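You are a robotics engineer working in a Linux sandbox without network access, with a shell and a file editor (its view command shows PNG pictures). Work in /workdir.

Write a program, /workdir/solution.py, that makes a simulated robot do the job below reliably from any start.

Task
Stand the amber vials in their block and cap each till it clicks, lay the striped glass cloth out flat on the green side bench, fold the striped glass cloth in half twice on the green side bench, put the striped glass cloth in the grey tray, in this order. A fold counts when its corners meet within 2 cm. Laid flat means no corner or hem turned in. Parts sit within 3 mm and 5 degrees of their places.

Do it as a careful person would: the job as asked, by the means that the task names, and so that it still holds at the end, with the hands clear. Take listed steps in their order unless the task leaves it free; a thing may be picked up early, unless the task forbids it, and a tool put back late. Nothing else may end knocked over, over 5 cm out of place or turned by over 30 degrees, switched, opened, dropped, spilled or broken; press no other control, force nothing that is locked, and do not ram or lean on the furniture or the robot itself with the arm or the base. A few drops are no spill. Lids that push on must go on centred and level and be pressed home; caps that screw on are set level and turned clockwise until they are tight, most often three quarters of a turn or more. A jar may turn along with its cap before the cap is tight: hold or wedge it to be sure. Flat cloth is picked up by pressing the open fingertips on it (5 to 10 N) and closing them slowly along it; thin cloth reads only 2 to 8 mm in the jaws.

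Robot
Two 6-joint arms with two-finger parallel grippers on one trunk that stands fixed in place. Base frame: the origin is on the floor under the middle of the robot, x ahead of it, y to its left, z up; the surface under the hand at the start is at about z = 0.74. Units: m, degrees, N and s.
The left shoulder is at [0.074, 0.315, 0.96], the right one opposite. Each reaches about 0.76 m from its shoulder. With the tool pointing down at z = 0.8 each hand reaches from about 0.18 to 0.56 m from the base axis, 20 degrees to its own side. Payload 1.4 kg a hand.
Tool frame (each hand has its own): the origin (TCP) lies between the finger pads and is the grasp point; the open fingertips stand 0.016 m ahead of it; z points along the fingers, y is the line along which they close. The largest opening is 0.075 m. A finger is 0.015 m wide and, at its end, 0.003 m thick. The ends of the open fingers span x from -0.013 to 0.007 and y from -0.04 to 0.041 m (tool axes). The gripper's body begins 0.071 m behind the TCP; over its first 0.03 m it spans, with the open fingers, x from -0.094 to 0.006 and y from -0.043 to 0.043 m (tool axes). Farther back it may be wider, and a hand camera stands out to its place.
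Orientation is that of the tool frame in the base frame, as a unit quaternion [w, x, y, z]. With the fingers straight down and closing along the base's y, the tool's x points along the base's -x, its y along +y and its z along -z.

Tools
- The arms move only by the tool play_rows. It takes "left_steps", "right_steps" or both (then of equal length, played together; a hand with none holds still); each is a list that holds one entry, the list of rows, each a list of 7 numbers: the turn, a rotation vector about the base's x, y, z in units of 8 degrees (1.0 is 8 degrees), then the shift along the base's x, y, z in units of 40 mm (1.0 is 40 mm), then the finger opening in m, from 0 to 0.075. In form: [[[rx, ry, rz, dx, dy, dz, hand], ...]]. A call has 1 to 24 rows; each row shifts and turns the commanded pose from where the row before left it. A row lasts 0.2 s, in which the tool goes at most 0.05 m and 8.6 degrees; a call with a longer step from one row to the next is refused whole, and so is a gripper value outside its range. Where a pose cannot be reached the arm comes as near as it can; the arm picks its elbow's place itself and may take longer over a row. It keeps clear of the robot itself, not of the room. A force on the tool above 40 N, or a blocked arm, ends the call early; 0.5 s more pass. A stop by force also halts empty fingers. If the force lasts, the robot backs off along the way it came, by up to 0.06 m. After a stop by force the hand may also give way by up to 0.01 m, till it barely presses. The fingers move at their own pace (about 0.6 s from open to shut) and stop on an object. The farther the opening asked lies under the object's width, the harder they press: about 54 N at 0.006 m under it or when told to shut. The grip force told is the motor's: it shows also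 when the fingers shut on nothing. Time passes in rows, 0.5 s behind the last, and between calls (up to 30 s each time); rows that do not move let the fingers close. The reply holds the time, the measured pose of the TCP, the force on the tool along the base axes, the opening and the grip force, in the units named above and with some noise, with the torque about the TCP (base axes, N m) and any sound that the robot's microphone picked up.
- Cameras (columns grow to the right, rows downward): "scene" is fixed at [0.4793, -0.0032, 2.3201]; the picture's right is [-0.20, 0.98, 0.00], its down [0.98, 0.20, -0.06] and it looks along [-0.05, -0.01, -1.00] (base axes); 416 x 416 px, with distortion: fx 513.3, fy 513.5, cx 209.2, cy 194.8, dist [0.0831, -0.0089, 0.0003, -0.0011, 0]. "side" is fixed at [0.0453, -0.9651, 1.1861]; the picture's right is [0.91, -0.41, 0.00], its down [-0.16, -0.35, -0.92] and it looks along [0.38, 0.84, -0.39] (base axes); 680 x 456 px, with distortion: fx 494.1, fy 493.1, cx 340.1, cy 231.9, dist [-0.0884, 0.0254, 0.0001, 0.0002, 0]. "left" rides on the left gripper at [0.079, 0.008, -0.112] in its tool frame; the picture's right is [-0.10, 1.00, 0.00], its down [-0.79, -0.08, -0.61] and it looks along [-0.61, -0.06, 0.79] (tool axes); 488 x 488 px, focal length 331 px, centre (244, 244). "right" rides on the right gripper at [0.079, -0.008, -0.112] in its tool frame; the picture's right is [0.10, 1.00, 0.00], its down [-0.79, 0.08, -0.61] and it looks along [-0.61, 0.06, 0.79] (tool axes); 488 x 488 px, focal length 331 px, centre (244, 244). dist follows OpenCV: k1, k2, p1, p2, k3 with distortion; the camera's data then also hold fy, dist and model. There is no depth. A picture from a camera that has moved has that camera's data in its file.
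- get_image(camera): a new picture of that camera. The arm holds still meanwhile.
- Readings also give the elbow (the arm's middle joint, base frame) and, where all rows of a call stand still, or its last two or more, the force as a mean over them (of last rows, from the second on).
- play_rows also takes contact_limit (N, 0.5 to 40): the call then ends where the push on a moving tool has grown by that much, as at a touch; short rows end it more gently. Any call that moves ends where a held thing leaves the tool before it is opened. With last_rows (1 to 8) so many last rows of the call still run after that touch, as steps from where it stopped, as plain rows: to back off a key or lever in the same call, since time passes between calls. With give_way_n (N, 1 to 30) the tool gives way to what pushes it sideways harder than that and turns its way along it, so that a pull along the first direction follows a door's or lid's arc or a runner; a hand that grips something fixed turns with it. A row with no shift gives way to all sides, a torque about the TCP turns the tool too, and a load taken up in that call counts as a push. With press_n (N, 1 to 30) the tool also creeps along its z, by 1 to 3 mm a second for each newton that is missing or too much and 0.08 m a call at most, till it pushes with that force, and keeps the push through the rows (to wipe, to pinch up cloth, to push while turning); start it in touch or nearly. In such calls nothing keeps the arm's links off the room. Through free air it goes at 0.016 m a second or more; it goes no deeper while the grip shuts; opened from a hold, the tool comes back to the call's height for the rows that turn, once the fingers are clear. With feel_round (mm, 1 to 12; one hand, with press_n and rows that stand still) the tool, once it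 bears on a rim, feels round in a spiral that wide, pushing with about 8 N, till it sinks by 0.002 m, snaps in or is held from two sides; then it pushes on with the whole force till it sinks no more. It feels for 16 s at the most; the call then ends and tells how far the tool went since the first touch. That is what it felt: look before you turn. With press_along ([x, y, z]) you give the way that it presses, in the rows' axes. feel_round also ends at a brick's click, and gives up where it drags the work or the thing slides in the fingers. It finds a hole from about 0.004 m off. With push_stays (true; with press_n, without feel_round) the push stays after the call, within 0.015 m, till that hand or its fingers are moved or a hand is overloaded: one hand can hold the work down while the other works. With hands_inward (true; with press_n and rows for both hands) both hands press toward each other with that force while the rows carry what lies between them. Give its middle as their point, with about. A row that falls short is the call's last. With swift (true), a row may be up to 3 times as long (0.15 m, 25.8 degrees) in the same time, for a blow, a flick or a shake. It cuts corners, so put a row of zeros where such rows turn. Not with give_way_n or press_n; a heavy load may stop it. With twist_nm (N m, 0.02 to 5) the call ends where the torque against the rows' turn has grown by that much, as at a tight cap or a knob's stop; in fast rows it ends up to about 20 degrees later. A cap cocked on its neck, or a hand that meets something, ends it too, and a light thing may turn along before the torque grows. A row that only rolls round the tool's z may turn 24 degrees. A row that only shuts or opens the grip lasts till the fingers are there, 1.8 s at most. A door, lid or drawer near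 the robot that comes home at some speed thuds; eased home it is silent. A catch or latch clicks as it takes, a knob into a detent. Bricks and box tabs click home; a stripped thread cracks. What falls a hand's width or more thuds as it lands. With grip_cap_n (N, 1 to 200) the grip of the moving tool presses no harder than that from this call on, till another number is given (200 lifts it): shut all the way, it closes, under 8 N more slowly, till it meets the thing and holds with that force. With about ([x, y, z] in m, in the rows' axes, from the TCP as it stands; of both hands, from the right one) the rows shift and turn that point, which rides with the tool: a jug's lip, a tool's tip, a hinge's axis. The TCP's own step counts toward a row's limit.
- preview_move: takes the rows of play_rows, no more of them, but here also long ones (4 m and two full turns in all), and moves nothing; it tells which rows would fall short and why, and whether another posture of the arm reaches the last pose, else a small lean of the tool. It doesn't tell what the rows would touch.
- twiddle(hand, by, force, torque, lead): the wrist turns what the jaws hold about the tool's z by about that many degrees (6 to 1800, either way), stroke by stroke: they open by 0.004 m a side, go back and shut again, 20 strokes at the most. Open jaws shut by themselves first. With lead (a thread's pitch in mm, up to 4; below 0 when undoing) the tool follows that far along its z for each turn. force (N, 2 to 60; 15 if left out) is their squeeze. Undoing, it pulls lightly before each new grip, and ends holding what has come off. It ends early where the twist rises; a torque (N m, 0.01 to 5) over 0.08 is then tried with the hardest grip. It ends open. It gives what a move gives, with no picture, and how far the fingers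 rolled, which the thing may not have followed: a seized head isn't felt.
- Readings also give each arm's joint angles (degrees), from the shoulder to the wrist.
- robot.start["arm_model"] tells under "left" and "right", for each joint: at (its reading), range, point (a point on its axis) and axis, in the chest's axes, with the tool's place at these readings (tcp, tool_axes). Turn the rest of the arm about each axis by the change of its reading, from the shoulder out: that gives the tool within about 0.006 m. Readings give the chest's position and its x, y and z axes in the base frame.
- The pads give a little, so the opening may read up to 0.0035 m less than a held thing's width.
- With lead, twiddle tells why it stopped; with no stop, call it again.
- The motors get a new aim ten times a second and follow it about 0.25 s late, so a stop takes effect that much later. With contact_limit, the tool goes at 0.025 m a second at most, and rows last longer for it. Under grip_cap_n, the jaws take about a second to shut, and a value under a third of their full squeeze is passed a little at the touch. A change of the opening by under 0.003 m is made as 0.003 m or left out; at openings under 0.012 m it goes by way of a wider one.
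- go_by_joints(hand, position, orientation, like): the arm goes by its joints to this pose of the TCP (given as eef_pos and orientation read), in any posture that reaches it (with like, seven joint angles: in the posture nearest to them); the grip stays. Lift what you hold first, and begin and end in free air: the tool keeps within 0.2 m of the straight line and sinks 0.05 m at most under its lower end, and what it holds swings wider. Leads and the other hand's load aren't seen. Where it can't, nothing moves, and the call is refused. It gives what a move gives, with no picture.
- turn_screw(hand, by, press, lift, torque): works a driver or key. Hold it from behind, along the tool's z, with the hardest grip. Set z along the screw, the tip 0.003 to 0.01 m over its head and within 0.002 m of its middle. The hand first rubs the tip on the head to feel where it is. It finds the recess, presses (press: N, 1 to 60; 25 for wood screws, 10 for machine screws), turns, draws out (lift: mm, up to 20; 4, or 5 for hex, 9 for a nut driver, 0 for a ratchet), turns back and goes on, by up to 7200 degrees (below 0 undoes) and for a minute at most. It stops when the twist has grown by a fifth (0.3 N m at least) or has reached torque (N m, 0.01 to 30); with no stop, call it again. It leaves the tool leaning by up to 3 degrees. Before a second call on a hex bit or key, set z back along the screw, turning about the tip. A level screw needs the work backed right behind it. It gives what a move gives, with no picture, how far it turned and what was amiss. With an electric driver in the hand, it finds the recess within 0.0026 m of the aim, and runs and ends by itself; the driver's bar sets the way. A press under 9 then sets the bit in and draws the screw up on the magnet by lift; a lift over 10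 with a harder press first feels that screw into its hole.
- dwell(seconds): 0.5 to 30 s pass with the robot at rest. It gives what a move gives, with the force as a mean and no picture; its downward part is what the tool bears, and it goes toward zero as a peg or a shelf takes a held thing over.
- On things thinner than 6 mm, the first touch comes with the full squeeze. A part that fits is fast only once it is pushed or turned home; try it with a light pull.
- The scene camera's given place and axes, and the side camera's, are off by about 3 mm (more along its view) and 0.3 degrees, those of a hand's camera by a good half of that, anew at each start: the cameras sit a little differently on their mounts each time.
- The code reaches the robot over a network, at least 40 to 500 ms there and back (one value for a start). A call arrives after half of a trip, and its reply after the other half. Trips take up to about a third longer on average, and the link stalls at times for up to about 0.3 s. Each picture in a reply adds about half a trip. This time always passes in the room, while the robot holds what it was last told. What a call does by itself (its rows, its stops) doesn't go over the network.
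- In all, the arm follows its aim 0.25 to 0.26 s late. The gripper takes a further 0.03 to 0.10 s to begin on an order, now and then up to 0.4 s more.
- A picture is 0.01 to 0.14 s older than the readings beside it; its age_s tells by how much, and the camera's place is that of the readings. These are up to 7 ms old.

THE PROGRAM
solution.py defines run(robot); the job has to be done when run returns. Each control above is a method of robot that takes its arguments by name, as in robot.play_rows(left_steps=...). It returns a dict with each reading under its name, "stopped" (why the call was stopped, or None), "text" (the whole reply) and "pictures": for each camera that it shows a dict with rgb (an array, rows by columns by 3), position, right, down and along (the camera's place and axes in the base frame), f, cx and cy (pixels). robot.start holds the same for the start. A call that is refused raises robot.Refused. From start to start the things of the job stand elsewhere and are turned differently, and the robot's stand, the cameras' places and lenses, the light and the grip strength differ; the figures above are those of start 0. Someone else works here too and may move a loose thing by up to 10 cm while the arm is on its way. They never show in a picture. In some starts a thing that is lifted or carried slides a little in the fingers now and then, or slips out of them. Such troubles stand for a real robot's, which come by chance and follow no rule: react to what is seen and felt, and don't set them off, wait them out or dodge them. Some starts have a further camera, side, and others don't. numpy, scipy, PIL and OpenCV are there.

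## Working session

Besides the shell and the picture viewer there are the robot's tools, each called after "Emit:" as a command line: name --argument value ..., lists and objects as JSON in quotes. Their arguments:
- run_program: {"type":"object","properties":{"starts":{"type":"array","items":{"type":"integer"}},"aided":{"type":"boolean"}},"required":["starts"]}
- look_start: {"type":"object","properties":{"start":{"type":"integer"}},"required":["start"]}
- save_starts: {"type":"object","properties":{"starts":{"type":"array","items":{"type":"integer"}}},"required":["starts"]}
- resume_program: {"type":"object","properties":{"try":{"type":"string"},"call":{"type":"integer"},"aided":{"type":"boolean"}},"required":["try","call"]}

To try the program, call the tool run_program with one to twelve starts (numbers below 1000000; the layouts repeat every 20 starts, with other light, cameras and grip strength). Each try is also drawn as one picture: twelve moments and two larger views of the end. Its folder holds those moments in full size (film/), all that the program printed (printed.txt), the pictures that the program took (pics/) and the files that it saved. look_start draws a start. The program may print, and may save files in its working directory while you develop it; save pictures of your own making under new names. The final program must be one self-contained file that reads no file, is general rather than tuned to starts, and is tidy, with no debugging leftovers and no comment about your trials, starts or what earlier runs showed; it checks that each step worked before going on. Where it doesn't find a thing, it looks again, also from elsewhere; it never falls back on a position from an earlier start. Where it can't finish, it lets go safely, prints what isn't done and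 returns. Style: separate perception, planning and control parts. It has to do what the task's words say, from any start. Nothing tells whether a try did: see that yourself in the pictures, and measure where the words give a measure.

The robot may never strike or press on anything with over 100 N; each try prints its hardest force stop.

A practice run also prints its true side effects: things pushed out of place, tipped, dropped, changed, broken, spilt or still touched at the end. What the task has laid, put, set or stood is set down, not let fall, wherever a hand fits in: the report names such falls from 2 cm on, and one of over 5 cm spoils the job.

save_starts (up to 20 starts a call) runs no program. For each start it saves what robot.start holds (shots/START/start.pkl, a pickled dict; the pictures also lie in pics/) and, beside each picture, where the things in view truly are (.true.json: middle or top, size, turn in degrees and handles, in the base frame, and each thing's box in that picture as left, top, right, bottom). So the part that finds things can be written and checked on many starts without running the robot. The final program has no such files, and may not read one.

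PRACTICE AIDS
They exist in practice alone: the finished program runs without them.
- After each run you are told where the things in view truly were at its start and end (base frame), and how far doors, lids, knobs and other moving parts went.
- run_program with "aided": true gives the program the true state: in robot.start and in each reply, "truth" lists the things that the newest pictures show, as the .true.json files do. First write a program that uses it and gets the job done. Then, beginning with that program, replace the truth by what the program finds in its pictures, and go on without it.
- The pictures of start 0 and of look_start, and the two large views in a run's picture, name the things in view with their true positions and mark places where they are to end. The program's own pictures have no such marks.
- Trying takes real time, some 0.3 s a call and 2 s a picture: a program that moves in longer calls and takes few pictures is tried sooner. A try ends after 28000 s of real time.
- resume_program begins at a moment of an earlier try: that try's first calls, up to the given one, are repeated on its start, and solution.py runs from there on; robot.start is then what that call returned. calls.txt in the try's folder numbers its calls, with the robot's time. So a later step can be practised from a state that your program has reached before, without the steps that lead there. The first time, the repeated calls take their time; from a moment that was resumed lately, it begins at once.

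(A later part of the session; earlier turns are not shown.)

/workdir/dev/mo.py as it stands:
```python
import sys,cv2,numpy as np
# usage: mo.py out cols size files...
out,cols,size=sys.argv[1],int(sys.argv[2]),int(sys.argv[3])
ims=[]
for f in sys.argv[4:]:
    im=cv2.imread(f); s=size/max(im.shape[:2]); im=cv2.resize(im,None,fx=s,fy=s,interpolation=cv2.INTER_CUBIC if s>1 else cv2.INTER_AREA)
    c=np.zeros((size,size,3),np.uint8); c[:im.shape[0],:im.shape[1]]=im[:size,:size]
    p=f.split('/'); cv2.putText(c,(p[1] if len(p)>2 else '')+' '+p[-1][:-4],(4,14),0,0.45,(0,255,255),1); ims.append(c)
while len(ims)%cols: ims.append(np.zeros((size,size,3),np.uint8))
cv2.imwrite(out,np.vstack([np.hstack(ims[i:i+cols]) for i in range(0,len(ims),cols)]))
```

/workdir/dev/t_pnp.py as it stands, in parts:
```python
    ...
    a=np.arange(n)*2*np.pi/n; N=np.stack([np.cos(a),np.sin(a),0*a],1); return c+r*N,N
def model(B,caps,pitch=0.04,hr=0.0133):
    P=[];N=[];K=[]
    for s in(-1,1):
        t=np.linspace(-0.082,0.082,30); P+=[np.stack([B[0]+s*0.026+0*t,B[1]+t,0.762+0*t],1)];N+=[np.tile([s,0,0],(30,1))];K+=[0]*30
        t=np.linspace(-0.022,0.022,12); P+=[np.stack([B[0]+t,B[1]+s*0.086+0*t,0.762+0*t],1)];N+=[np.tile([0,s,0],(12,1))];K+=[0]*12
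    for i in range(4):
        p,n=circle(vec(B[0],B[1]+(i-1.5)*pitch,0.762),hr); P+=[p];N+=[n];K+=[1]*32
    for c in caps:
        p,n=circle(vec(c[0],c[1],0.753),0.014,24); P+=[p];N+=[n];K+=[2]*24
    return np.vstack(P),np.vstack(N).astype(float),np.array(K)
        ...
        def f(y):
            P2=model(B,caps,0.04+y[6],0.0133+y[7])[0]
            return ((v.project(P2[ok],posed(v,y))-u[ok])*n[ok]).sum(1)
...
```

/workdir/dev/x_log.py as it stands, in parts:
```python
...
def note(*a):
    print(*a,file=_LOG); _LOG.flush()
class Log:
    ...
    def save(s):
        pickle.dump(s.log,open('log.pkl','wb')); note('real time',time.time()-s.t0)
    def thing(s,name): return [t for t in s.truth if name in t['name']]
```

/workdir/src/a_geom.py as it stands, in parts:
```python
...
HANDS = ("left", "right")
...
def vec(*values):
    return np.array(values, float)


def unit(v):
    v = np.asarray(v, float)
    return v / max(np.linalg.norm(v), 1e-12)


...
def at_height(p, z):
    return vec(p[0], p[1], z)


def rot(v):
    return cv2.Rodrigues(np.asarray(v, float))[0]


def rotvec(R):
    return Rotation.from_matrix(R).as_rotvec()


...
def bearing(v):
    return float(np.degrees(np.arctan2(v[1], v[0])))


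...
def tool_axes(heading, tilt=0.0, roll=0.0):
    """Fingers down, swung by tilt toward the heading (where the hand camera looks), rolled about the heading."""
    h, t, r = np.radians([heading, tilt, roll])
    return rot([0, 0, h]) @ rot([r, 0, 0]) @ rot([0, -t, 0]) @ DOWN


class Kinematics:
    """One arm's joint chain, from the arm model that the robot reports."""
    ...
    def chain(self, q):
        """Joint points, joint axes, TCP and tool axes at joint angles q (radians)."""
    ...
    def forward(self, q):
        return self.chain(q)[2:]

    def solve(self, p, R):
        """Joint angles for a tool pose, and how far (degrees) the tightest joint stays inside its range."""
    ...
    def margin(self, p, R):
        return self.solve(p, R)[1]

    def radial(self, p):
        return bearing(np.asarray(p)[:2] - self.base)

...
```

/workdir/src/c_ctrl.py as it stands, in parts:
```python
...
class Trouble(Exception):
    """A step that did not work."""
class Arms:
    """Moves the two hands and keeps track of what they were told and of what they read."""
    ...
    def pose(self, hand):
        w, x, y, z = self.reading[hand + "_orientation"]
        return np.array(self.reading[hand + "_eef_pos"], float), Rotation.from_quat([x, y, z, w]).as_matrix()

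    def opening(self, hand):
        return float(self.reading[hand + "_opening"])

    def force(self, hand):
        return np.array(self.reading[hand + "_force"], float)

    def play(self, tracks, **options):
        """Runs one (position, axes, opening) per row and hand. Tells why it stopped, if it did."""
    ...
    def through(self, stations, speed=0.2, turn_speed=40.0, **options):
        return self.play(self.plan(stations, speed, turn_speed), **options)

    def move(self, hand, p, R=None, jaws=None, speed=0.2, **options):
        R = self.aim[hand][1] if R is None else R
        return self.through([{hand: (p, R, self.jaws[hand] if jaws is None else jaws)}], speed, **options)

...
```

View /workdir/dev/v.png

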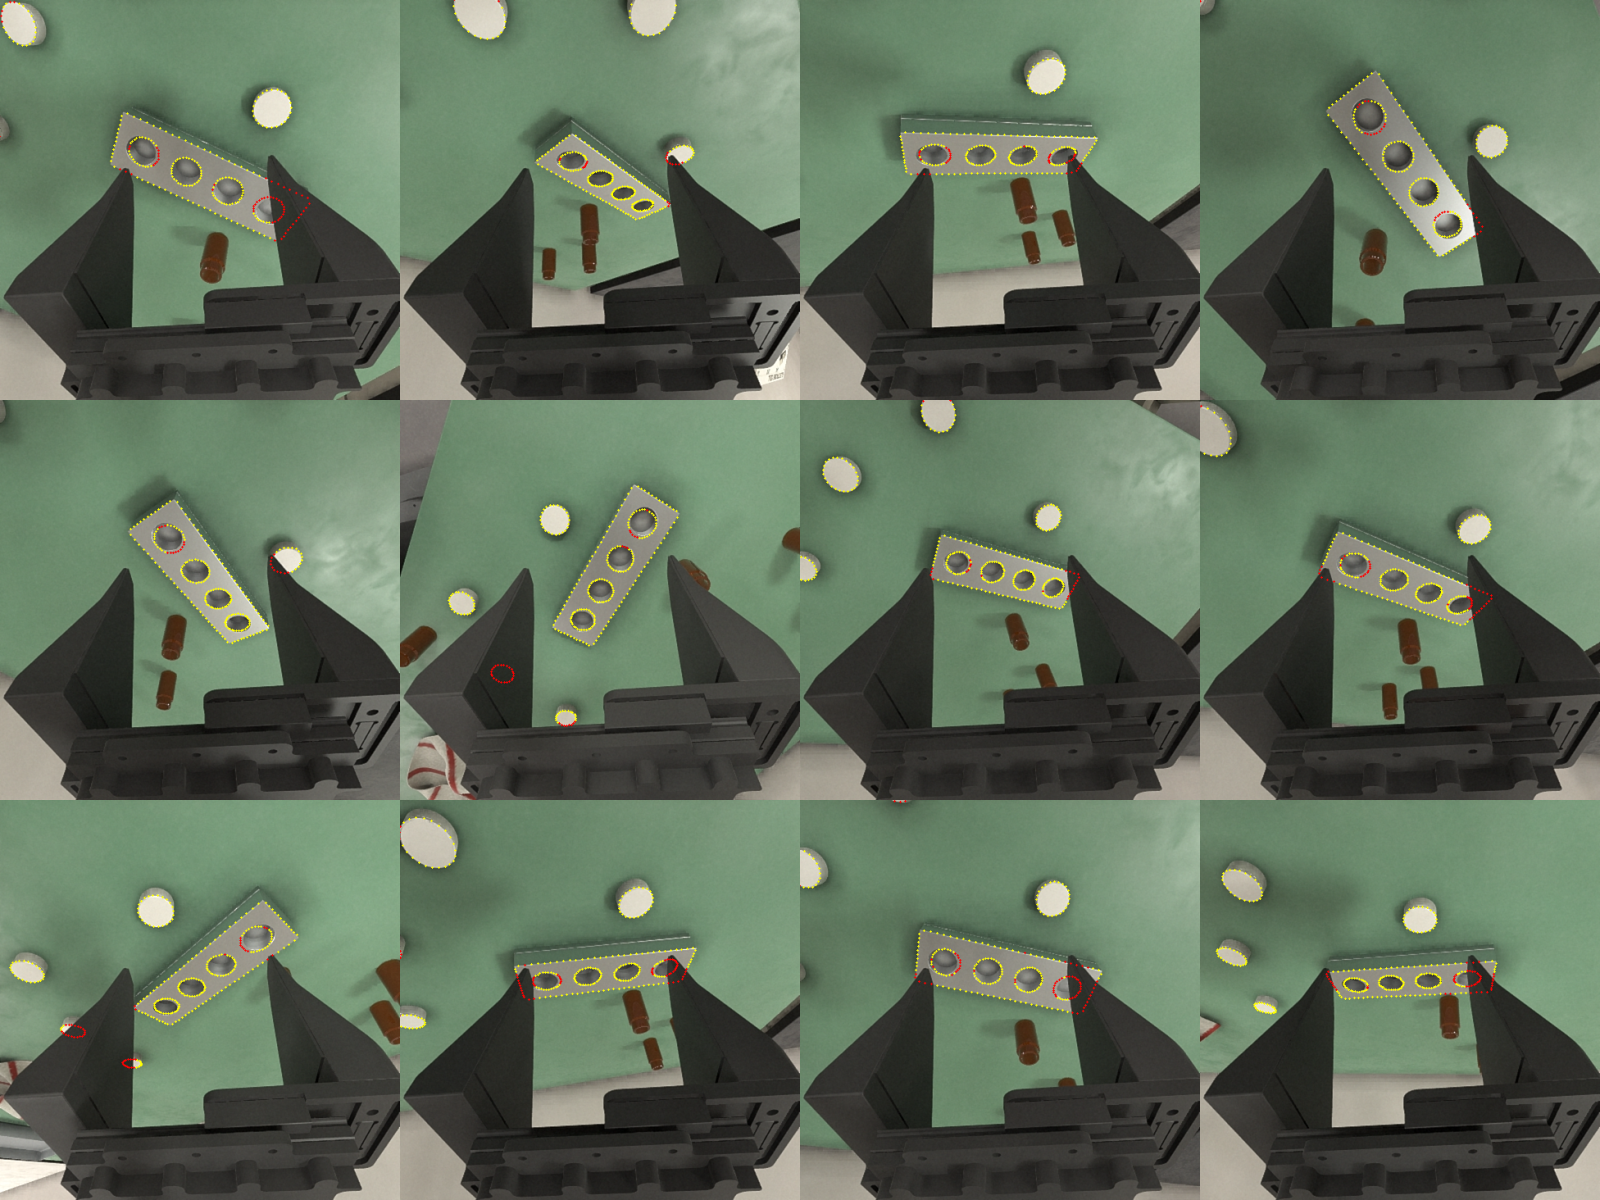

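```bash
cd /workdir; sed -i 's/pitch=0.04,hr=0.0133/pitch=0.0416,hr=0.0128/; s/0.04+y\[6\],0.0133+y\[7\]/0.0416+y[6],0.0128+y[7]/' dev/t_pnp.py; python3 dev/t_pnp.py runs/003_start0 runs/003_start6 runs/003_start10 | awk 'NR%8==0'
cat > dev/t_fit.py <<'E'
exec(open('dev/lib.py').read()); exec(open('src/a_geom.py').read())
def quatR(q): return Rotation.from_quat([q[1],q[2],q[3],q[0]]).as_matrix()
res=pickle.load(open('dev/pnp.pkl','rb'))
# nominal mount
for h in HANDS:
  M=[]
  for i in range(20):
    s=pickle.load(open(f'shots/{i}/start.pkl','rb')); p=s['pictures'][h]; m=s['arm_model'][h]
    R=np.array(m['tool_axes']).T; A=np.column_stack([p['right'],p['down'],p['along']])
    M.append(np.r_[R.T@(p['position']-np.array(s[h+'_eef_pos'])),(R.T@A).T.ravel()])
  print(h,np.round(np.mean(M,0),5).tolist(),np.std(M,0).max())
  if h=='left': mp=np.mean(M,0)[:3]; mR=Rotation.from_matrix(np.mean(M,0)[3:].reshape(3,3).T).as_matrix()
for d in sorted(set(r[0] for r in res)):
    L=pickle.load(open(d+'/log.pkl','rb')); s=L[0][2]
    k=Kinematics(s['arm_model']['left'],np.array(s['chest position']))
    rs=[r for r in res if r[0]==d]
    Q=[];T=[];D=[]
    for r in rs:
        R=r[3]@mR.T; p=r[2]-R@mp; q=k.solve(p,R)[0]; Q.append(q)
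        P,Ax,tcp,R=k.chain(q)
        masses=[(1.5,(P[1]+P[2])/2,2),(1.0,(P[2]+P[3])/2,3),(0.45,(P[3]+P[4])/2,4),(0.4,P[5],5),(0.7,tcp+R@vec(-0.035,0,-0.09),6)]
        T.append([sum(Ax[j]@np.cross(c-P[j],vec(0,0,-9.81*m)) for m,c,l in masses if l>j) for j in range(6)])
        row=L[r[1]-1][1]['left_steps'][0][-1]
        qp=k.solve(p-np.array(row[3:6])*0.01,rot(-np.radians(np.array(row[:3])*2))@R)[0]; D.append(np.sign(q-qp))
    Q=np.array(Q);T=np.array(T);D=np.array(D)
    if d.endswith('t0'): print('torque mean/std',T.mean(0),T.std(0))
    def fit(name,use):
        def f(x,raw=False):
            out=[]
            x=x*use
            for i,r in enumerate(rs):
                q=Q[i]+x[:6]+x[12:18]*T[i]+x[18:24]*np.tanh(T[i]/0.03)+x[24:30]*D[i]+x[30:36]*(Q[i]-Q.mean(0))
                p,R=k.forward(q); cp=p+R@(mp+x[6:9]); cR=R@rot(x[9:12])@mR
                e=np.r_[cp-r[4][0],rotvec(cR@r[4][1].T)]
                if raw: # error at a point 0.14 in front of the camera
                    out.append(np.r_[(e[:3]+(cR-r[4][1])@vec(0,0,0.14))*1000,np.degrees(e[3:])])
                else: out.append(np.r_[(e[:3]+(cR-r[4][1])@vec(0,0,0.2))/0.0005,e[3:]/0.003])
            return np.array(out) if raw else np.r_[np.ravel(out),x[:6]/0.03,x[6:9]/0.002,x[9:12]/0.003,x[12:18]/0.01,x[18:36]/0.02]
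        r=least_squares(f,np.zeros(36),x_scale=0.01); e=f(r.x,True); x=r.x*use
        print(d[-7:],name,'rms',np.sqrt((e**2).mean(0)).round(2),'off',np.degrees(x[:6]).round(2),'mount',(x[6:9]*1e3).round(1),np.degrees(x[9:12]).round(2))
        for a,nm in [(12,'sag'),(18,'gravlash'),(24,'dirlash'),(30,'gain')]:
            if use[a]: print('       ',nm,np.degrees(x[a:a+6]).round(2))
    u=np.zeros(36);u[:12]=1; fit('off',u.copy()); u[12:18]=1; fit('sag',u.copy()); u[18:]=1; fit('all',u.copy())
E
python3 dev/t_fit.py
```

```text
_start0 45 [-1.217  4.661  4.594] [-0.948  0.594 -2.014] [ 0.233 -0.078] 215 0.24
_start0 61 [ 0.967  7.185 -3.095] [-1.259 -0.959 -1.39 ] [ 0.124 -0.001] 268 0.22
_start0 77 [ 3.175 -1.065 -0.868] [ 0.136 -1.361 -1.563] [ 0.273 -0.157] 270 0.22
_start6 45 [-0.709  1.445  1.983] [-0.667 -0.205 -0.811] [ 0.334 -0.126] 218 0.25
_start6 61 [ 0.859  3.569 -1.761] [-0.882 -0.963 -0.242] [0.265 0.011] 245 0.24
_start6 77 [-1.105  1.086  0.551] [-0.004 -1.164 -0.64 ] [ 0.414 -0.21 ] 284 0.25
start10 45 [-2.826  0.829  3.291] [-0.235 -0.49  -1.239] [ 0.218 -0.442] 274 0.39
start10 61 [-0.075  4.336 -0.571] [ 0.64  -0.371 -1.066] [ 0.347 -0.174] 223 0.33
start10 77 [-2.798  2.105  0.026] [ 1.201 -0.523 -0.887] [ 0.31  -0.505] 265 0.27
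left [0.07897, 0.00755, -0.11192, -0.09738, 0.99526, -3e-05, -0.7871, -0.07701, -0.61202, -0.60911, -0.05958, 0.79086] 0.001041899687807201
right [0.07875, -0.00775, -0.11231, 0.09761, 0.99523, 2e-05, -0.7871, 0.0772, -0.61196, -0.60904, 0.05973, 0.79089] 0.0011853949271414801
torque mean/std [0.    7.525 4.828 0.16  0.009 0.002] [0.    1.865 0.144 0.311 0.11  0.006]
_start0 off rms [0.7  1.31 1.06 0.19 0.23 0.2 ] off [-0.26  0.12  0.43 -0.61 -0.95 -1.99] mount [-1.6  0.3 -3.4] [-0.22 -0.02  0.01]
_start0 sag rms [0.69 1.01 0.87 0.22 0.24 0.2 ] off [-0.27 -0.76 -1.35 -0.3  -0.97 -2.01] mount [-1.1  0.3 -1.8] [-0.25  0.01  0.01]
        sag [ 0.    0.1   0.32  0.53 -0.63  0.04]
_start0 all rms [0.59 0.7  0.82 0.18 0.16 0.13] off [-0.32 -0.16 -2.15 -0.19 -0.98 -2.  ] mount [-0.5  0.2 -3. ] [-0.23 -0.06  0.02]
        sag [ 0.    0.06  0.66 -1.02 -0.11  0.  ]
        gravlash [-0.   -0.07 -0.96  0.09  0.04 -0.02]
        dirlash [-0.14 -0.05 -0.07 -0.08 -0.03 -0.08]
        gain [-0.51  0.67  0.48 -0.57 -0.08 -0.11]
start10 off rms [0.68 0.8  1.37 0.21 0.21 0.18] off [-0.3  -0.26  1.13 -1.7  -0.26 -1.31] mount [-0.9  0.3 -5. ] [0.21 0.22 0.01]
start10 sag rms [0.64 0.81 1.33 0.21 0.19 0.18] off [-0.31 -0.77  1.27 -1.66 -0.26 -1.32] mount [-0.8  0.2 -4.4] [0.24 0.23 0.01]
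        sag [ 0.    0.04 -0.02  0.07  0.2   0.16]
start10 all rms [0.51 0.62 1.22 0.17 0.19 0.14] off [-0.37  0.21  0.69 -1.5  -0.3  -1.39] mount [-0.3 -0.  -4.8] [0.19 0.21 0.01]
        sag [ 0.   -0.06  0.   -0.56 -0.18  0.  ]
        gravlash [-0.    0.09  0.31  0.15 -0.02  0.43]
        dirlash [-0.11  0.04 -0.04 -0.12 -0.02 -0.09]
        gain [-0.17  0.72  0.09 -0.06 -0.43 -0.01]
_start6 off rms [0.65 0.82 1.11 0.19 0.28 0.17] off [-0.37 -0.27  0.77 -1.14 -0.67 -0.97] mount [-0.6 -0.8 -2.8] [-0.   -0.01  0.02]
_start6 sag rms [0.67 0.71 0.93 0.16 0.25 0.17] off [-0.4  -1.17 -0.19 -0.72 -0.7  -0.99] mount [-0.2 -1.  -0.2] [-0.03 -0.02  0.02]
        sag [0.   0.08 0.13 0.74 0.55 0.01]
_start6 all rms [0.62 0.62 0.86 0.12 0.23 0.11] off [-0.46 -0.87 -0.1  -0.72 -0.72 -0.99] mount [ 0.1 -1.1 -1.4] [-0.05 -0.08  0.03]
        sag [ 0.    0.11  0.13 -0.09  0.07  0.  ]
        gravlash [ 0.   -0.39 -0.04  0.08 -0.03 -0.03]
        dirlash [-0.11 -0.03 -0.06 -0.09 -0.07 -0.08]
        gain [-0.22 -0.68 -0.39 -0.71 -0.52 -0.02]
```

```bash
cd /workdir; cat > dev/e2.py <<'E'

def run(robot):
    R=Log(robot)
    try: go(R)
    finally: R.save()
def go(R):
    A=Arms(R)
    def corners():
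        R.get_image(camera='scene'); c=R.thing('cloth'); return np.array(c[0]['own_corners'])
    def st(tag):
        c=R.thing('cloth')
        note(tag,'#',R.n,'t',A.reading['t'],*[(A.pose(h)[0].round(3).tolist(),A.opening(h),A.force(h).tolist()) for h in HANDS],'\n     ',c and (c[0]['own_corners'],c[0]['lies_open']))
    def tilt_for(h,p,hd=None,lo=0):
        hd=A.kin[h].radial(p) if hd is None else hd
        for t in range(lo,110,2):
            if A.kin[h].margin(p,tool_axes(hd,t))>4: return tool_axes(hd,t)
        raise Trouble('reach %s %s'%(h,p))
    def pinch(h,p):
        Rm=tilt_for(h,at_height(p,0.81),lo=6)
        A.move(h,at_height(p,0.86),tilt_for(h,at_height(p,0.86),lo=6),0.045)
        A.move(h,at_height(p,0.79),Rm)
        A.move(h,at_height(p,0.73),contact_limit=4)
        R.get_image(camera=h)
        p0,R0=A.aim[h]
        A.play({h:[(p0,R0,g) for g in [0.045]*2+list(np.linspace(0.04,0,6))]},press_n=6,press_along=[0,0,-1]); 
        A.move(h,at_height(p,0.85),tilt_for(h,at_height(p,0.85),lo=6)); st('pinched'); R.get_image(camera=h)
        return A.opening(h)>0.001
    c=corners(); cen=np.array(R.thing('cloth')[0]['centre']); yc=cen[1]+0.01
    A.through([{'right':(vec(0.25,-0.35,1.0),tool_axes(0,20))}])
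    p=c[0]+0.025*unit(at_height(cen-c[0],0))
    A.through([{'left':(vec(0.25,0.35,1.0),tool_axes(0,20))}])
    pinch('right',p)
    q=vec(0.55,yc-0.13,0.88); A.move('right',q,tilt_for('right',q))
    c=corners(); cen=np.array(R.thing('cloth')[0]['centre'])
    p=c[3]+0.03*unit(at_height(cen-c[3],0))
    pinch('left',p)
    def both(x,z,w,t):
        S={}
        for h,s in (('left',1),('right',-1)):
            p=vec(x,yc+s*w/2,z); S[h]=(p,tool_axes(A.kin[h].radial(p),t))
        return S
    A.through([both(0.5,1.0,0.22,45),both(0.55,1.2,0.22,80)]); corners(); st('up')
    for w in np.arange(0.24,0.44,0.02):
        s=A.through([both(0.55,1.2,w,80)],contact_limit=4); corners(); st('w %.2f %s'%(w,bool(s)))
        if s: break
    R.get_image(camera='side')
    w=A.pose('left')[0][1]-A.pose('right')[0][1]-0.005
    A.through([both(0.72,1.17,w,88)]); R.dwell(seconds=1); corners(); st('far')
    A.through([both(0.52,0.97,w,50),both(0.38,0.80,w,20),both(0.34,0.765,w,10)],speed=0.15); corners(); st('laid')
    A.through([{h:(*A.aim[h],0.04) for h in HANDS}]*3)
    A.through([both(0.3,0.95,0.6,10)]); corners(); st('free')
    for h in HANDS:
        p=A.aim[h][0]; A.move(h,at_height(p,1.0),tool_axes(bearing(vec(0.55,yc,0)-p),0)); R.get_image(camera=h)
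E
cat src/a_geom.py src/c_ctrl.py dev/x_log.py dev/e2.py > solution.py
```

```text
(no output)
```

Emit:
run_program --starts '[14,18]' --aided true

```text
start 14: the program ran to its end; ended at 57 s after 54 calls; force stops 0; side effects: none; picture: runs/006_start14/film.png
truly, at the start (base frame, m): amber vial middle [0.333, 0.371, 0.766], turned -68.0 degrees; amber vial middle [0.316, 0.428, 0.766], turned -43.0 degrees; amber vial middle [0.563, 0.461, 0.766], turned 88.0 degrees; amber vial middle [0.515, 0.538, 0.766], turned -7.0 degrees; white snap cap middle [0.421, 0.524, 0.746], turned 178.0 degrees; white snap cap middle [0.587, 0.14, 0.746], turned 165.0 degrees; white snap cap middle [0.503, 0.112, 0.746], turned -10.0 degrees; white snap cap middle [0.475, 0.264, 0.746], turned -144.0 degrees; striped glass cloth middle [0.427, -0.049, 0.759], its own corners [[0.542, -0.077, 0.741], [0.486, -0.167, 0.741], [0.415, -0.031, 0.763], [0.374, 0.092, 0.745]], 26% lying open; green side bench top [0.492, 0.01, 0.74], turned -90.0 degrees; grey tray top [0.495, -0.328, 0.744], turned -83.0 degrees; long vial block middle [0.392, 0.38, 0.751], turned -90.0 degrees; grey tray middle [0.495, -0.328, 0.755], turned -83.0 degrees
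truly, at the end (base frame, m): amber vial middle [0.333, 0.371, 0.766], turned -68.0 degrees; amber vial middle [0.316, 0.428, 0.766], turned -43.0 degrees; amber vial middle [0.563, 0.461, 0.766], turned 88.0 degrees; amber vial middle [0.515, 0.538, 0.766], turned -7.0 degrees; white snap cap middle [0.421, 0.524, 0.746], turned 178.0 degrees; white snap cap middle [0.587, 0.14, 0.746], turned 165.0 degrees; white snap cap middle [0.499, 0.103, 0.746], turned -8.0 degrees; white snap cap middle [0.475, 0.264, 0.746], turned -144.0 degrees; striped glass cloth middle [0.416, -0.079, 0.749], its own corners [[0.435, -0.245, 0.752], [0.475, -0.286, 0.75], [0.626, 0.079, 0.743], [0.317, 0.182, 0.752]], 64% lying open; green side bench top [0.492, 0.01, 0.74], turned -90.0 degrees; grey tray top [0.486, -0.33, 0.744], turned -81.0 degrees; long vial block middle [0.392, 0.38, 0.751], turned -90.0 degrees; grey tray middle [0.486, -0.33, 0.755], turned -81.0 degrees

start 18: the program ran to its end; ended at 61 s after 54 calls; force stops 1, the hardest at 42 N; side effects: none; picture: runs/006_start18/film.png
truly, at the start (base frame, m): amber vial middle [0.415, 0.571, 0.766], turned -3.0 degrees; amber vial middle [0.334, 0.459, 0.766], turned 7.0 degrees; amber vial middle [0.418, 0.4, 0.766], turned 104.0 degrees; amber vial middle [0.485, 0.53, 0.766], turned -175.0 degrees; white snap cap middle [0.326, 0.281, 0.746], turned -18.0 degrees; white snap cap middle [0.351, 0.355, 0.746], turned 41.0 degrees; white snap cap middle [0.385, 0.458, 0.746], turned -88.0 degrees; white snap cap middle [0.616, 0.37, 0.746], turned 100.0 degrees; striped glass cloth middle [0.52, 0.01, 0.762], its own corners [[0.621, 0.027, 0.741], [0.6, -0.076, 0.746],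 [0.477, 0.024, 0.754], [0.429, 0.136, 0.745]], 27% lying open; green side bench top [0.592, 0.01, 0.74], turned -90.0 degrees; grey tray top [0.558, -0.298, 0.744], turned -90.0 degrees; long vial block middle [0.492, 0.38, 0.751], turned -90.0 degrees
truly, at the end (base frame, m): amber vial middle [0.415, 0.571, 0.766], turned -3.0 degrees; amber vial middle [0.334, 0.459, 0.766], turned 7.0 degrees; amber vial middle [0.418, 0.4, 0.766], turned 104.0 degrees; amber vial middle [0.485, 0.53, 0.766], turned -175.0 degrees; white snap cap middle [0.326, 0.281, 0.746], turned -18.0 degrees; white snap cap middle [0.351, 0.355, 0.746], turned 41.0 degrees; white snap cap middle [0.385, 0.458, 0.746], turned -88.0 degrees; white snap cap middle [0.616, 0.37, 0.746], turned 100.0 degrees; striped glass cloth middle [0.405, 0.011, 0.746], its own corners [[0.405, -0.158, 0.742], [0.414, -0.206, 0.751], [0.581, 0.201, 0.747], [0.353, 0.25, 0.741]], 63% lying open; green side bench top [0.592, 0.01, 0.74], turned -90.0 degrees; grey tray top [0.568, -0.31, 0.744], turned -88.0 degrees; long vial block middle [0.492, 0.38, 0.751], turned -90.0 degrees; grey tray middle [0.568, -0.31, 0.755], turned -88.0 degrees
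```

```bash
cd /workdir; cat runs/006*/note.txt | cut -c1-190; python3 dev/mo.py dev/v.png 6 290 $(for d in runs/006*; do ls $d/pics/*.png | grep -v 000_ | grep -v scene;  ls $d/pics/*scene.png | tail -5; done)
```

```text
   #6 t=10.3 play_rows {'stopped': "stopped in row 2 (right hand): the force on the tool changed by as much as was asked; the commanded pose now lies on the row's line, as far along as the t
pinched # 9 t 15.4 ([0.251, 0.35, 1.001], 0.0749, [0.9, -0.3, 0.1]) ([0.51, -0.076, 0.814], 0.0013, [0.2, -0.6, -0.6]) 
      ([[0.556, -0.091, 0.741], [0.5, -0.162, 0.741], [0.409, -0.038, 0.764], [0.374, 0.092, 0.745]], 0.26)
   #15 t=22.9 play_rows {'stopped': "stopped in row 2 (left hand): the force on the tool changed by as much as was asked; the commanded pose now lies on the row's line, as far along as the t
pinched # 18 t 26.8 ([0.381, 0.068, 0.829], 0.0013, [-0.6, 0.4, -1.2]) ([0.542, -0.172, 0.846], 0.0013, [-1.3, 0.0, -0.9]) 
      ([[0.592, -0.186, 0.748], [0.481, -0.203, 0.741], [0.413, -0.04, 0.76], [0.373, 0.098, 0.766]], 0.31)
up # 21 t 29.9 ([0.547, 0.068, 1.168], 0.0013, [1.6, -0.9, 0.4]) ([0.542, -0.15, 1.148], 0.0013, [-1.0, 0.3, -0.7]) 
      ([[0.562, -0.18, 1.039], [0.608, -0.146, 0.953], [0.526, 0.022, 0.847], [0.573, 0.082, 1.122]], 0.16)
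w 0.24 False # 23 t 30.9 ([0.549, 0.077, 1.175], 0.0013, [1.1, -1.1, -0.2]) ([0.542, -0.158, 1.152], 0.0013, [1.2, 0.8, 0.4]) 
      ([[0.563, -0.194, 1.046], [0.603, -0.166, 0.956], [0.521, 0.032, 0.855], [0.575, 0.09, 1.131]], 0.17)
w 0.26 False # 25 t 32.0 ([0.549, 0.087, 1.177], 0.0013, [-0.2, -0.4, -1.0]) ([0.543, -0.168, 1.158], 0.0013, [1.4, 1.6, 0.7]) 
      ([[0.564, -0.205, 1.053], [0.605, -0.177, 0.962], [0.514, 0.03, 0.859], [0.576, 0.099, 1.132]], 0.17)
w 0.28 False # 27 t 33.1 ([0.55, 0.097, 1.179], 0.0013, [2.1, -0.7, 1.0]) ([0.544, -0.178, 1.16], 0.0013, [0.7, 0.0, 0.8]) 
      ([[0.566, -0.216, 1.055], [0.607, -0.192, 0.965], [0.507, 0.049, 0.86], [0.577, 0.109, 1.134]], 0.17)
w 0.30 False # 29 t 34.3 ([0.549, 0.108, 1.178], 0.0013, [0.9, -0.5, -0.2]) ([0.544, -0.188, 1.16], 0.0013, [1.7, -0.1, 0.7]) 
      ([[0.57, -0.221, 1.053], [0.597, -0.201, 0.962], [0.5, 0.108, 0.858], [0.578, 0.114, 1.131]], 0.17)
w 0.32 False # 31 t 35.5 ([0.55, 0.118, 1.181], 0.0013, [-0.2, -0.3, 0.9]) ([0.544, -0.198, 1.16], 0.0013, [1.2, -0.3, 0.9]) 
      ([[0.578, -0.23, 1.051], [0.587, -0.225, 0.961], [0.522, 0.137, 0.86], [0.579, 0.126, 1.134]], 0.18)
w 0.34 False # 33 t 36.6 ([0.55, 0.128, 1.182], 0.0013, [2.0, -0.6, 0.8]) ([0.544, -0.207, 1.161], 0.0013, [1.2, 0.2, 0.6]) 
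      ([[0.573, -0.224, 1.048], [0.573, -0.249, 0.962], [0.543, 0.146, 0.86], [0.579, 0.139, 1.136]], 0.18)
w 0.36 False # 35 t 37.7 ([0.551, 0.139, 1.181], 0.0013, [1.2, -0.1, 0.8]) ([0.544, -0.217, 1.16], 0.0013, [1.7, 0.3, 1.6]) 
      ([[0.567, -0.224, 1.045], [0.563, -0.266, 0.961], [0.552, 0.147, 0.859], [0.579, 0.151, 1.135]], 0.17)
w 0.38 False # 37 t 38.8 ([0.55, 0.148, 1.18], 0.0013, [0.7, 0.1, -0.4]) ([0.544, -0.227, 1.16], 0.0013, [1.7, 0.3, 0.7]) 
      ([[0.57, -0.226, 1.044], [0.558, -0.28, 0.962], [0.562, 0.144, 0.857], [0.579, 0.16, 1.135]], 0.16)
w 0.40 False # 39 t 39.9 ([0.549, 0.157, 1.18], 0.0013, [1.6, -0.6, 0.3]) ([0.544, -0.237, 1.161], 0.0013, [0.9, -0.1, -0.2]) 
      ([[0.572, -0.222, 1.045], [0.549, -0.291, 0.962], [0.57, 0.137, 0.859], [0.578, 0.172, 1.136]], 0.13)
w 0.42 False # 41 t 41.0 ([0.549, 0.165, 1.178], 0.0013, [1.1, -1.5, -0.7]) ([0.543, -0.245, 1.16], 0.0013, [0.3, 0.4, 0.4]) 
      ([[0.582, -0.214, 1.05], [0.54, -0.291, 0.958], [0.578, 0.111, 0.861], [0.578, 0.186, 1.137]], 0.14)
far # 45 t 42.8 ([0.711, 0.16, 1.151], 0.0013, [-3.5, 0.8, -2.5]) ([0.707, -0.238, 1.132], 0.0013, [-3.2, 0.6, -1.0]) 
      ([[0.738, -0.219, 1.02], [0.692, -0.284, 0.932], [0.716, 0.135, 0.832], [0.741, 0.179, 1.111]], 0.12)
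laid # 47 t 49.1 ([0.349, 0.155, 0.757], 0.0013, [-0.1, -1.2, 2.3]) ([0.371, -0.239, 0.763], 0.0013, [-1.7, -0.6, 24.2]) 
      ([[0.472, -0.23, 0.773], [0.514, -0.275, 0.75], [0.63, 0.109, 0.743], [0.346, 0.194, 0.772]], 0.62)
free # 50 t 52.4 ([0.296, 0.262, 0.932], 0.0403, [0.7, -0.4, -1.2]) ([0.29, -0.341, 0.911], 0.0403, [0.7, -0.2, -0.9]) 
      ([[0.435, -0.245, 0.752], [0.475, -0.286, 0.75], [0.626, 0.079, 0.743], [0.317, 0.182, 0.752]], 0.64)
real time 132.43042635917664
   #6 t=11.8 play_rows {'stopped': "stopped in row 2 (right hand): the force on the tool changed by as much as was asked; the commanded pose now lies on the row's line, as far along as the t
pinched # 9 t 17.9 ([0.248, 0.35, 1.0], 0.0749, [0.0, 0.8, 0.4]) ([0.579, 0.01, 0.795], 0.0016, [2.3, 2.2, -1.2]) 
      ([[0.607, 0.001, 0.742], [0.604, -0.087, 0.749], [0.469, 0.017, 0.745], [0.43, 0.136, 0.745]], 0.25)
   #15 t=25.9 play_rows {'stopped': "stopped in row 2 (left hand): the force on the tool changed by as much as was asked; the commanded pose now lies on the row's line, as far along as the t
pinched # 18 t 30.2 ([0.446, 0.099, 0.823], 0.0023, [0.0, 0.6, -0.4]) ([0.531, -0.12, 0.828], 0.0016, [-0.5, 0.3, -0.2]) 
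      ([[0.564, -0.14, 0.79], [0.554, -0.172, 0.741], [0.464, 0.008, 0.744], [0.441, 0.125, 0.79]], 0.22)
up # 21 t 33.3 ([0.546, 0.125, 1.165], 0.0023, [-0.4, -0.9, -0.5]) ([0.531, -0.097, 1.131], 0.0016, [-0.7, 0.9, -0.9]) 
      ([[0.519, -0.127, 1.024], [0.51, -0.139, 0.927], [0.564, 0.149, 0.85], [0.574, 0.133, 1.132]], 0.14)
w 0.24 False # 23 t 34.4 ([0.548, 0.136, 1.17], 0.0023, [0.2, -0.8, -0.7]) ([0.533, -0.107, 1.138], 0.0016, [1.1, 0.8, 0.6]) 
      ([[0.525, -0.14, 1.032], [0.521, -0.162, 0.937], [0.55, 0.159, 0.856], [0.576, 0.144, 1.137]], 0.15)
w 0.26 False # 25 t 35.6 ([0.548, 0.145, 1.174], 0.0023, [1.2, 0.1, 0.8]) ([0.533, -0.117, 1.142], 0.0016, [0.1, 0.7, 0.0]) 
      ([[0.525, -0.149, 1.036], [0.522, -0.169, 0.94], [0.563, 0.163, 0.859], [0.576, 0.154, 1.141]], 0.16)
w 0.28 False # 27 t 36.7 ([0.548, 0.155, 1.172], 0.0023, [-0.1, -0.8, 0.3]) ([0.533, -0.126, 1.142], 0.0016, [0.6, 1.0, 1.7]) 
      ([[0.523, -0.158, 1.035], [0.522, -0.179, 0.94], [0.56, 0.172, 0.857], [0.576, 0.165, 1.14]], 0.16)
w 0.30 False # 29 t 38.0 ([0.548, 0.166, 1.174], 0.0023, [1.0, -0.6, 0.8]) ([0.532, -0.136, 1.142], 0.0016, [1.9, 1.3, 1.7]) 
      ([[0.523, -0.165, 1.034], [0.525, -0.185, 0.94], [0.563, 0.178, 0.858], [0.576, 0.176, 1.141]], 0.17)
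w 0.32 False # 31 t 39.1 ([0.548, 0.176, 1.176], 0.0023, [1.4, -0.9, 1.3]) ([0.532, -0.146, 1.142], 0.0016, [2.4, 0.6, 1.5]) 
      ([[0.531, -0.175, 1.034], [0.519, -0.202, 0.94], [0.565, 0.188, 0.86], [0.576, 0.187, 1.144]], 0.17)
w 0.34 False # 33 t 40.3 ([0.549, 0.186, 1.176], 0.0023, [1.5, -0.2, 1.2]) ([0.532, -0.158, 1.141], 0.0016, [1.2, 0.3, -0.3]) 
      ([[0.542, -0.177, 1.036], [0.516, -0.215, 0.942], [0.563, 0.194, 0.86], [0.576, 0.197, 1.144]], 0.16)
w 0.36 False # 35 t 41.5 ([0.548, 0.196, 1.174], 0.0023, [2.4, -1.0, 0.4]) ([0.532, -0.168, 1.142], 0.0016, [2.1, 0.3, 1.3]) 
      ([[0.533, -0.169, 1.032], [0.517, -0.226, 0.943], [0.565, 0.194, 0.857], [0.575, 0.207, 1.141]], 0.12)
w 0.38 False # 37 t 42.6 ([0.549, 0.203, 1.176], 0.0023, [-0.6, -0.3, 0.4]) ([0.533, -0.175, 1.142], 0.0016, [0.7, 2.0, -0.3]) 
      ([[0.514, -0.159, 1.033], [0.518, -0.227, 0.941], [0.569, 0.191, 0.86], [0.575, 0.215, 1.144]], 0.11)
w 0.40 False # 39 t 43.8 ([0.547, 0.21, 1.172], 0.0023, [0.3, -1.3, 0.5]) ([0.532, -0.182, 1.143], 0.0016, [0.4, 1.8, 0.6]) 
      ([[0.504, -0.154, 1.04], [0.515, -0.228, 0.941], [0.565, 0.174, 0.86], [0.573, 0.221, 1.14]], 0.11)
w 0.42 False # 41 t 44.9 ([0.546, 0.213, 1.173], 0.0023, [1.9, -3.0, -0.7]) ([0.532, -0.186, 1.144], 0.0016, [0.6, 4.0, -0.3]) 
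      ([[0.502, -0.15, 1.045], [0.512, -0.225, 0.941], [0.571, 0.163, 0.866], [0.573, 0.223, 1.14]], 0.12)
far # 45 t 46.8 ([0.713, 0.207, 1.153], 0.0023, [-2.7, -0.5, -1.2]) ([0.696, -0.178, 1.116], 0.0016, [-3.2, 0.1, -0.5]) 
      ([[0.683, -0.154, 1.01], [0.677, -0.227, 0.913], [0.741, 0.19, 0.84], [0.743, 0.217, 1.123]], 0.11)
   #46 t=53.3 play_rows {'stopped': 'stopped in row 20 (right hand): the force on the tool passed its limit at 42 N (the readings are from after the stop); the commanded pose is now the meas
laid # 47 t 53.3 ([0.36, 0.208, 0.762], 0.0023, [0.3, 1.1, 1.2]) ([0.381, -0.167, 0.758], 0.0016, [-0.6, 0.1, 0.9]) 
      ([[0.412, -0.157, 0.743], [0.41, -0.2, 0.745], [0.585, 0.196, 0.749], [0.352, 0.234, 0.741]], 0.51)
   #48 t=54.9 play_rows {'stops so far': '1, the hardest at 42 N'}
   #49 t=56.7 play_rows {'stops so far': '1, the hardest at 42 N'}
free # 50 t 56.7 ([0.295, 0.322, 0.943], 0.0403, [-0.7, 0.0, -1.3]) ([0.291, -0.282, 0.941], 0.0395, [0.4, 0.7, -1.0]) 
      ([[0.405, -0.158, 0.742], [0.414, -0.206, 0.751], [0.581, 0.201, 0.747], [0.353, 0.25, 0.741]], 0.63)
   #51 t=58.8 play_rows {'stops so far': '1, the hardest at 42 N'}
   #53 t=60.7 play_rows {'stops so far': '1, the hardest at 42 N'}
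real time 173.0473074913025
```

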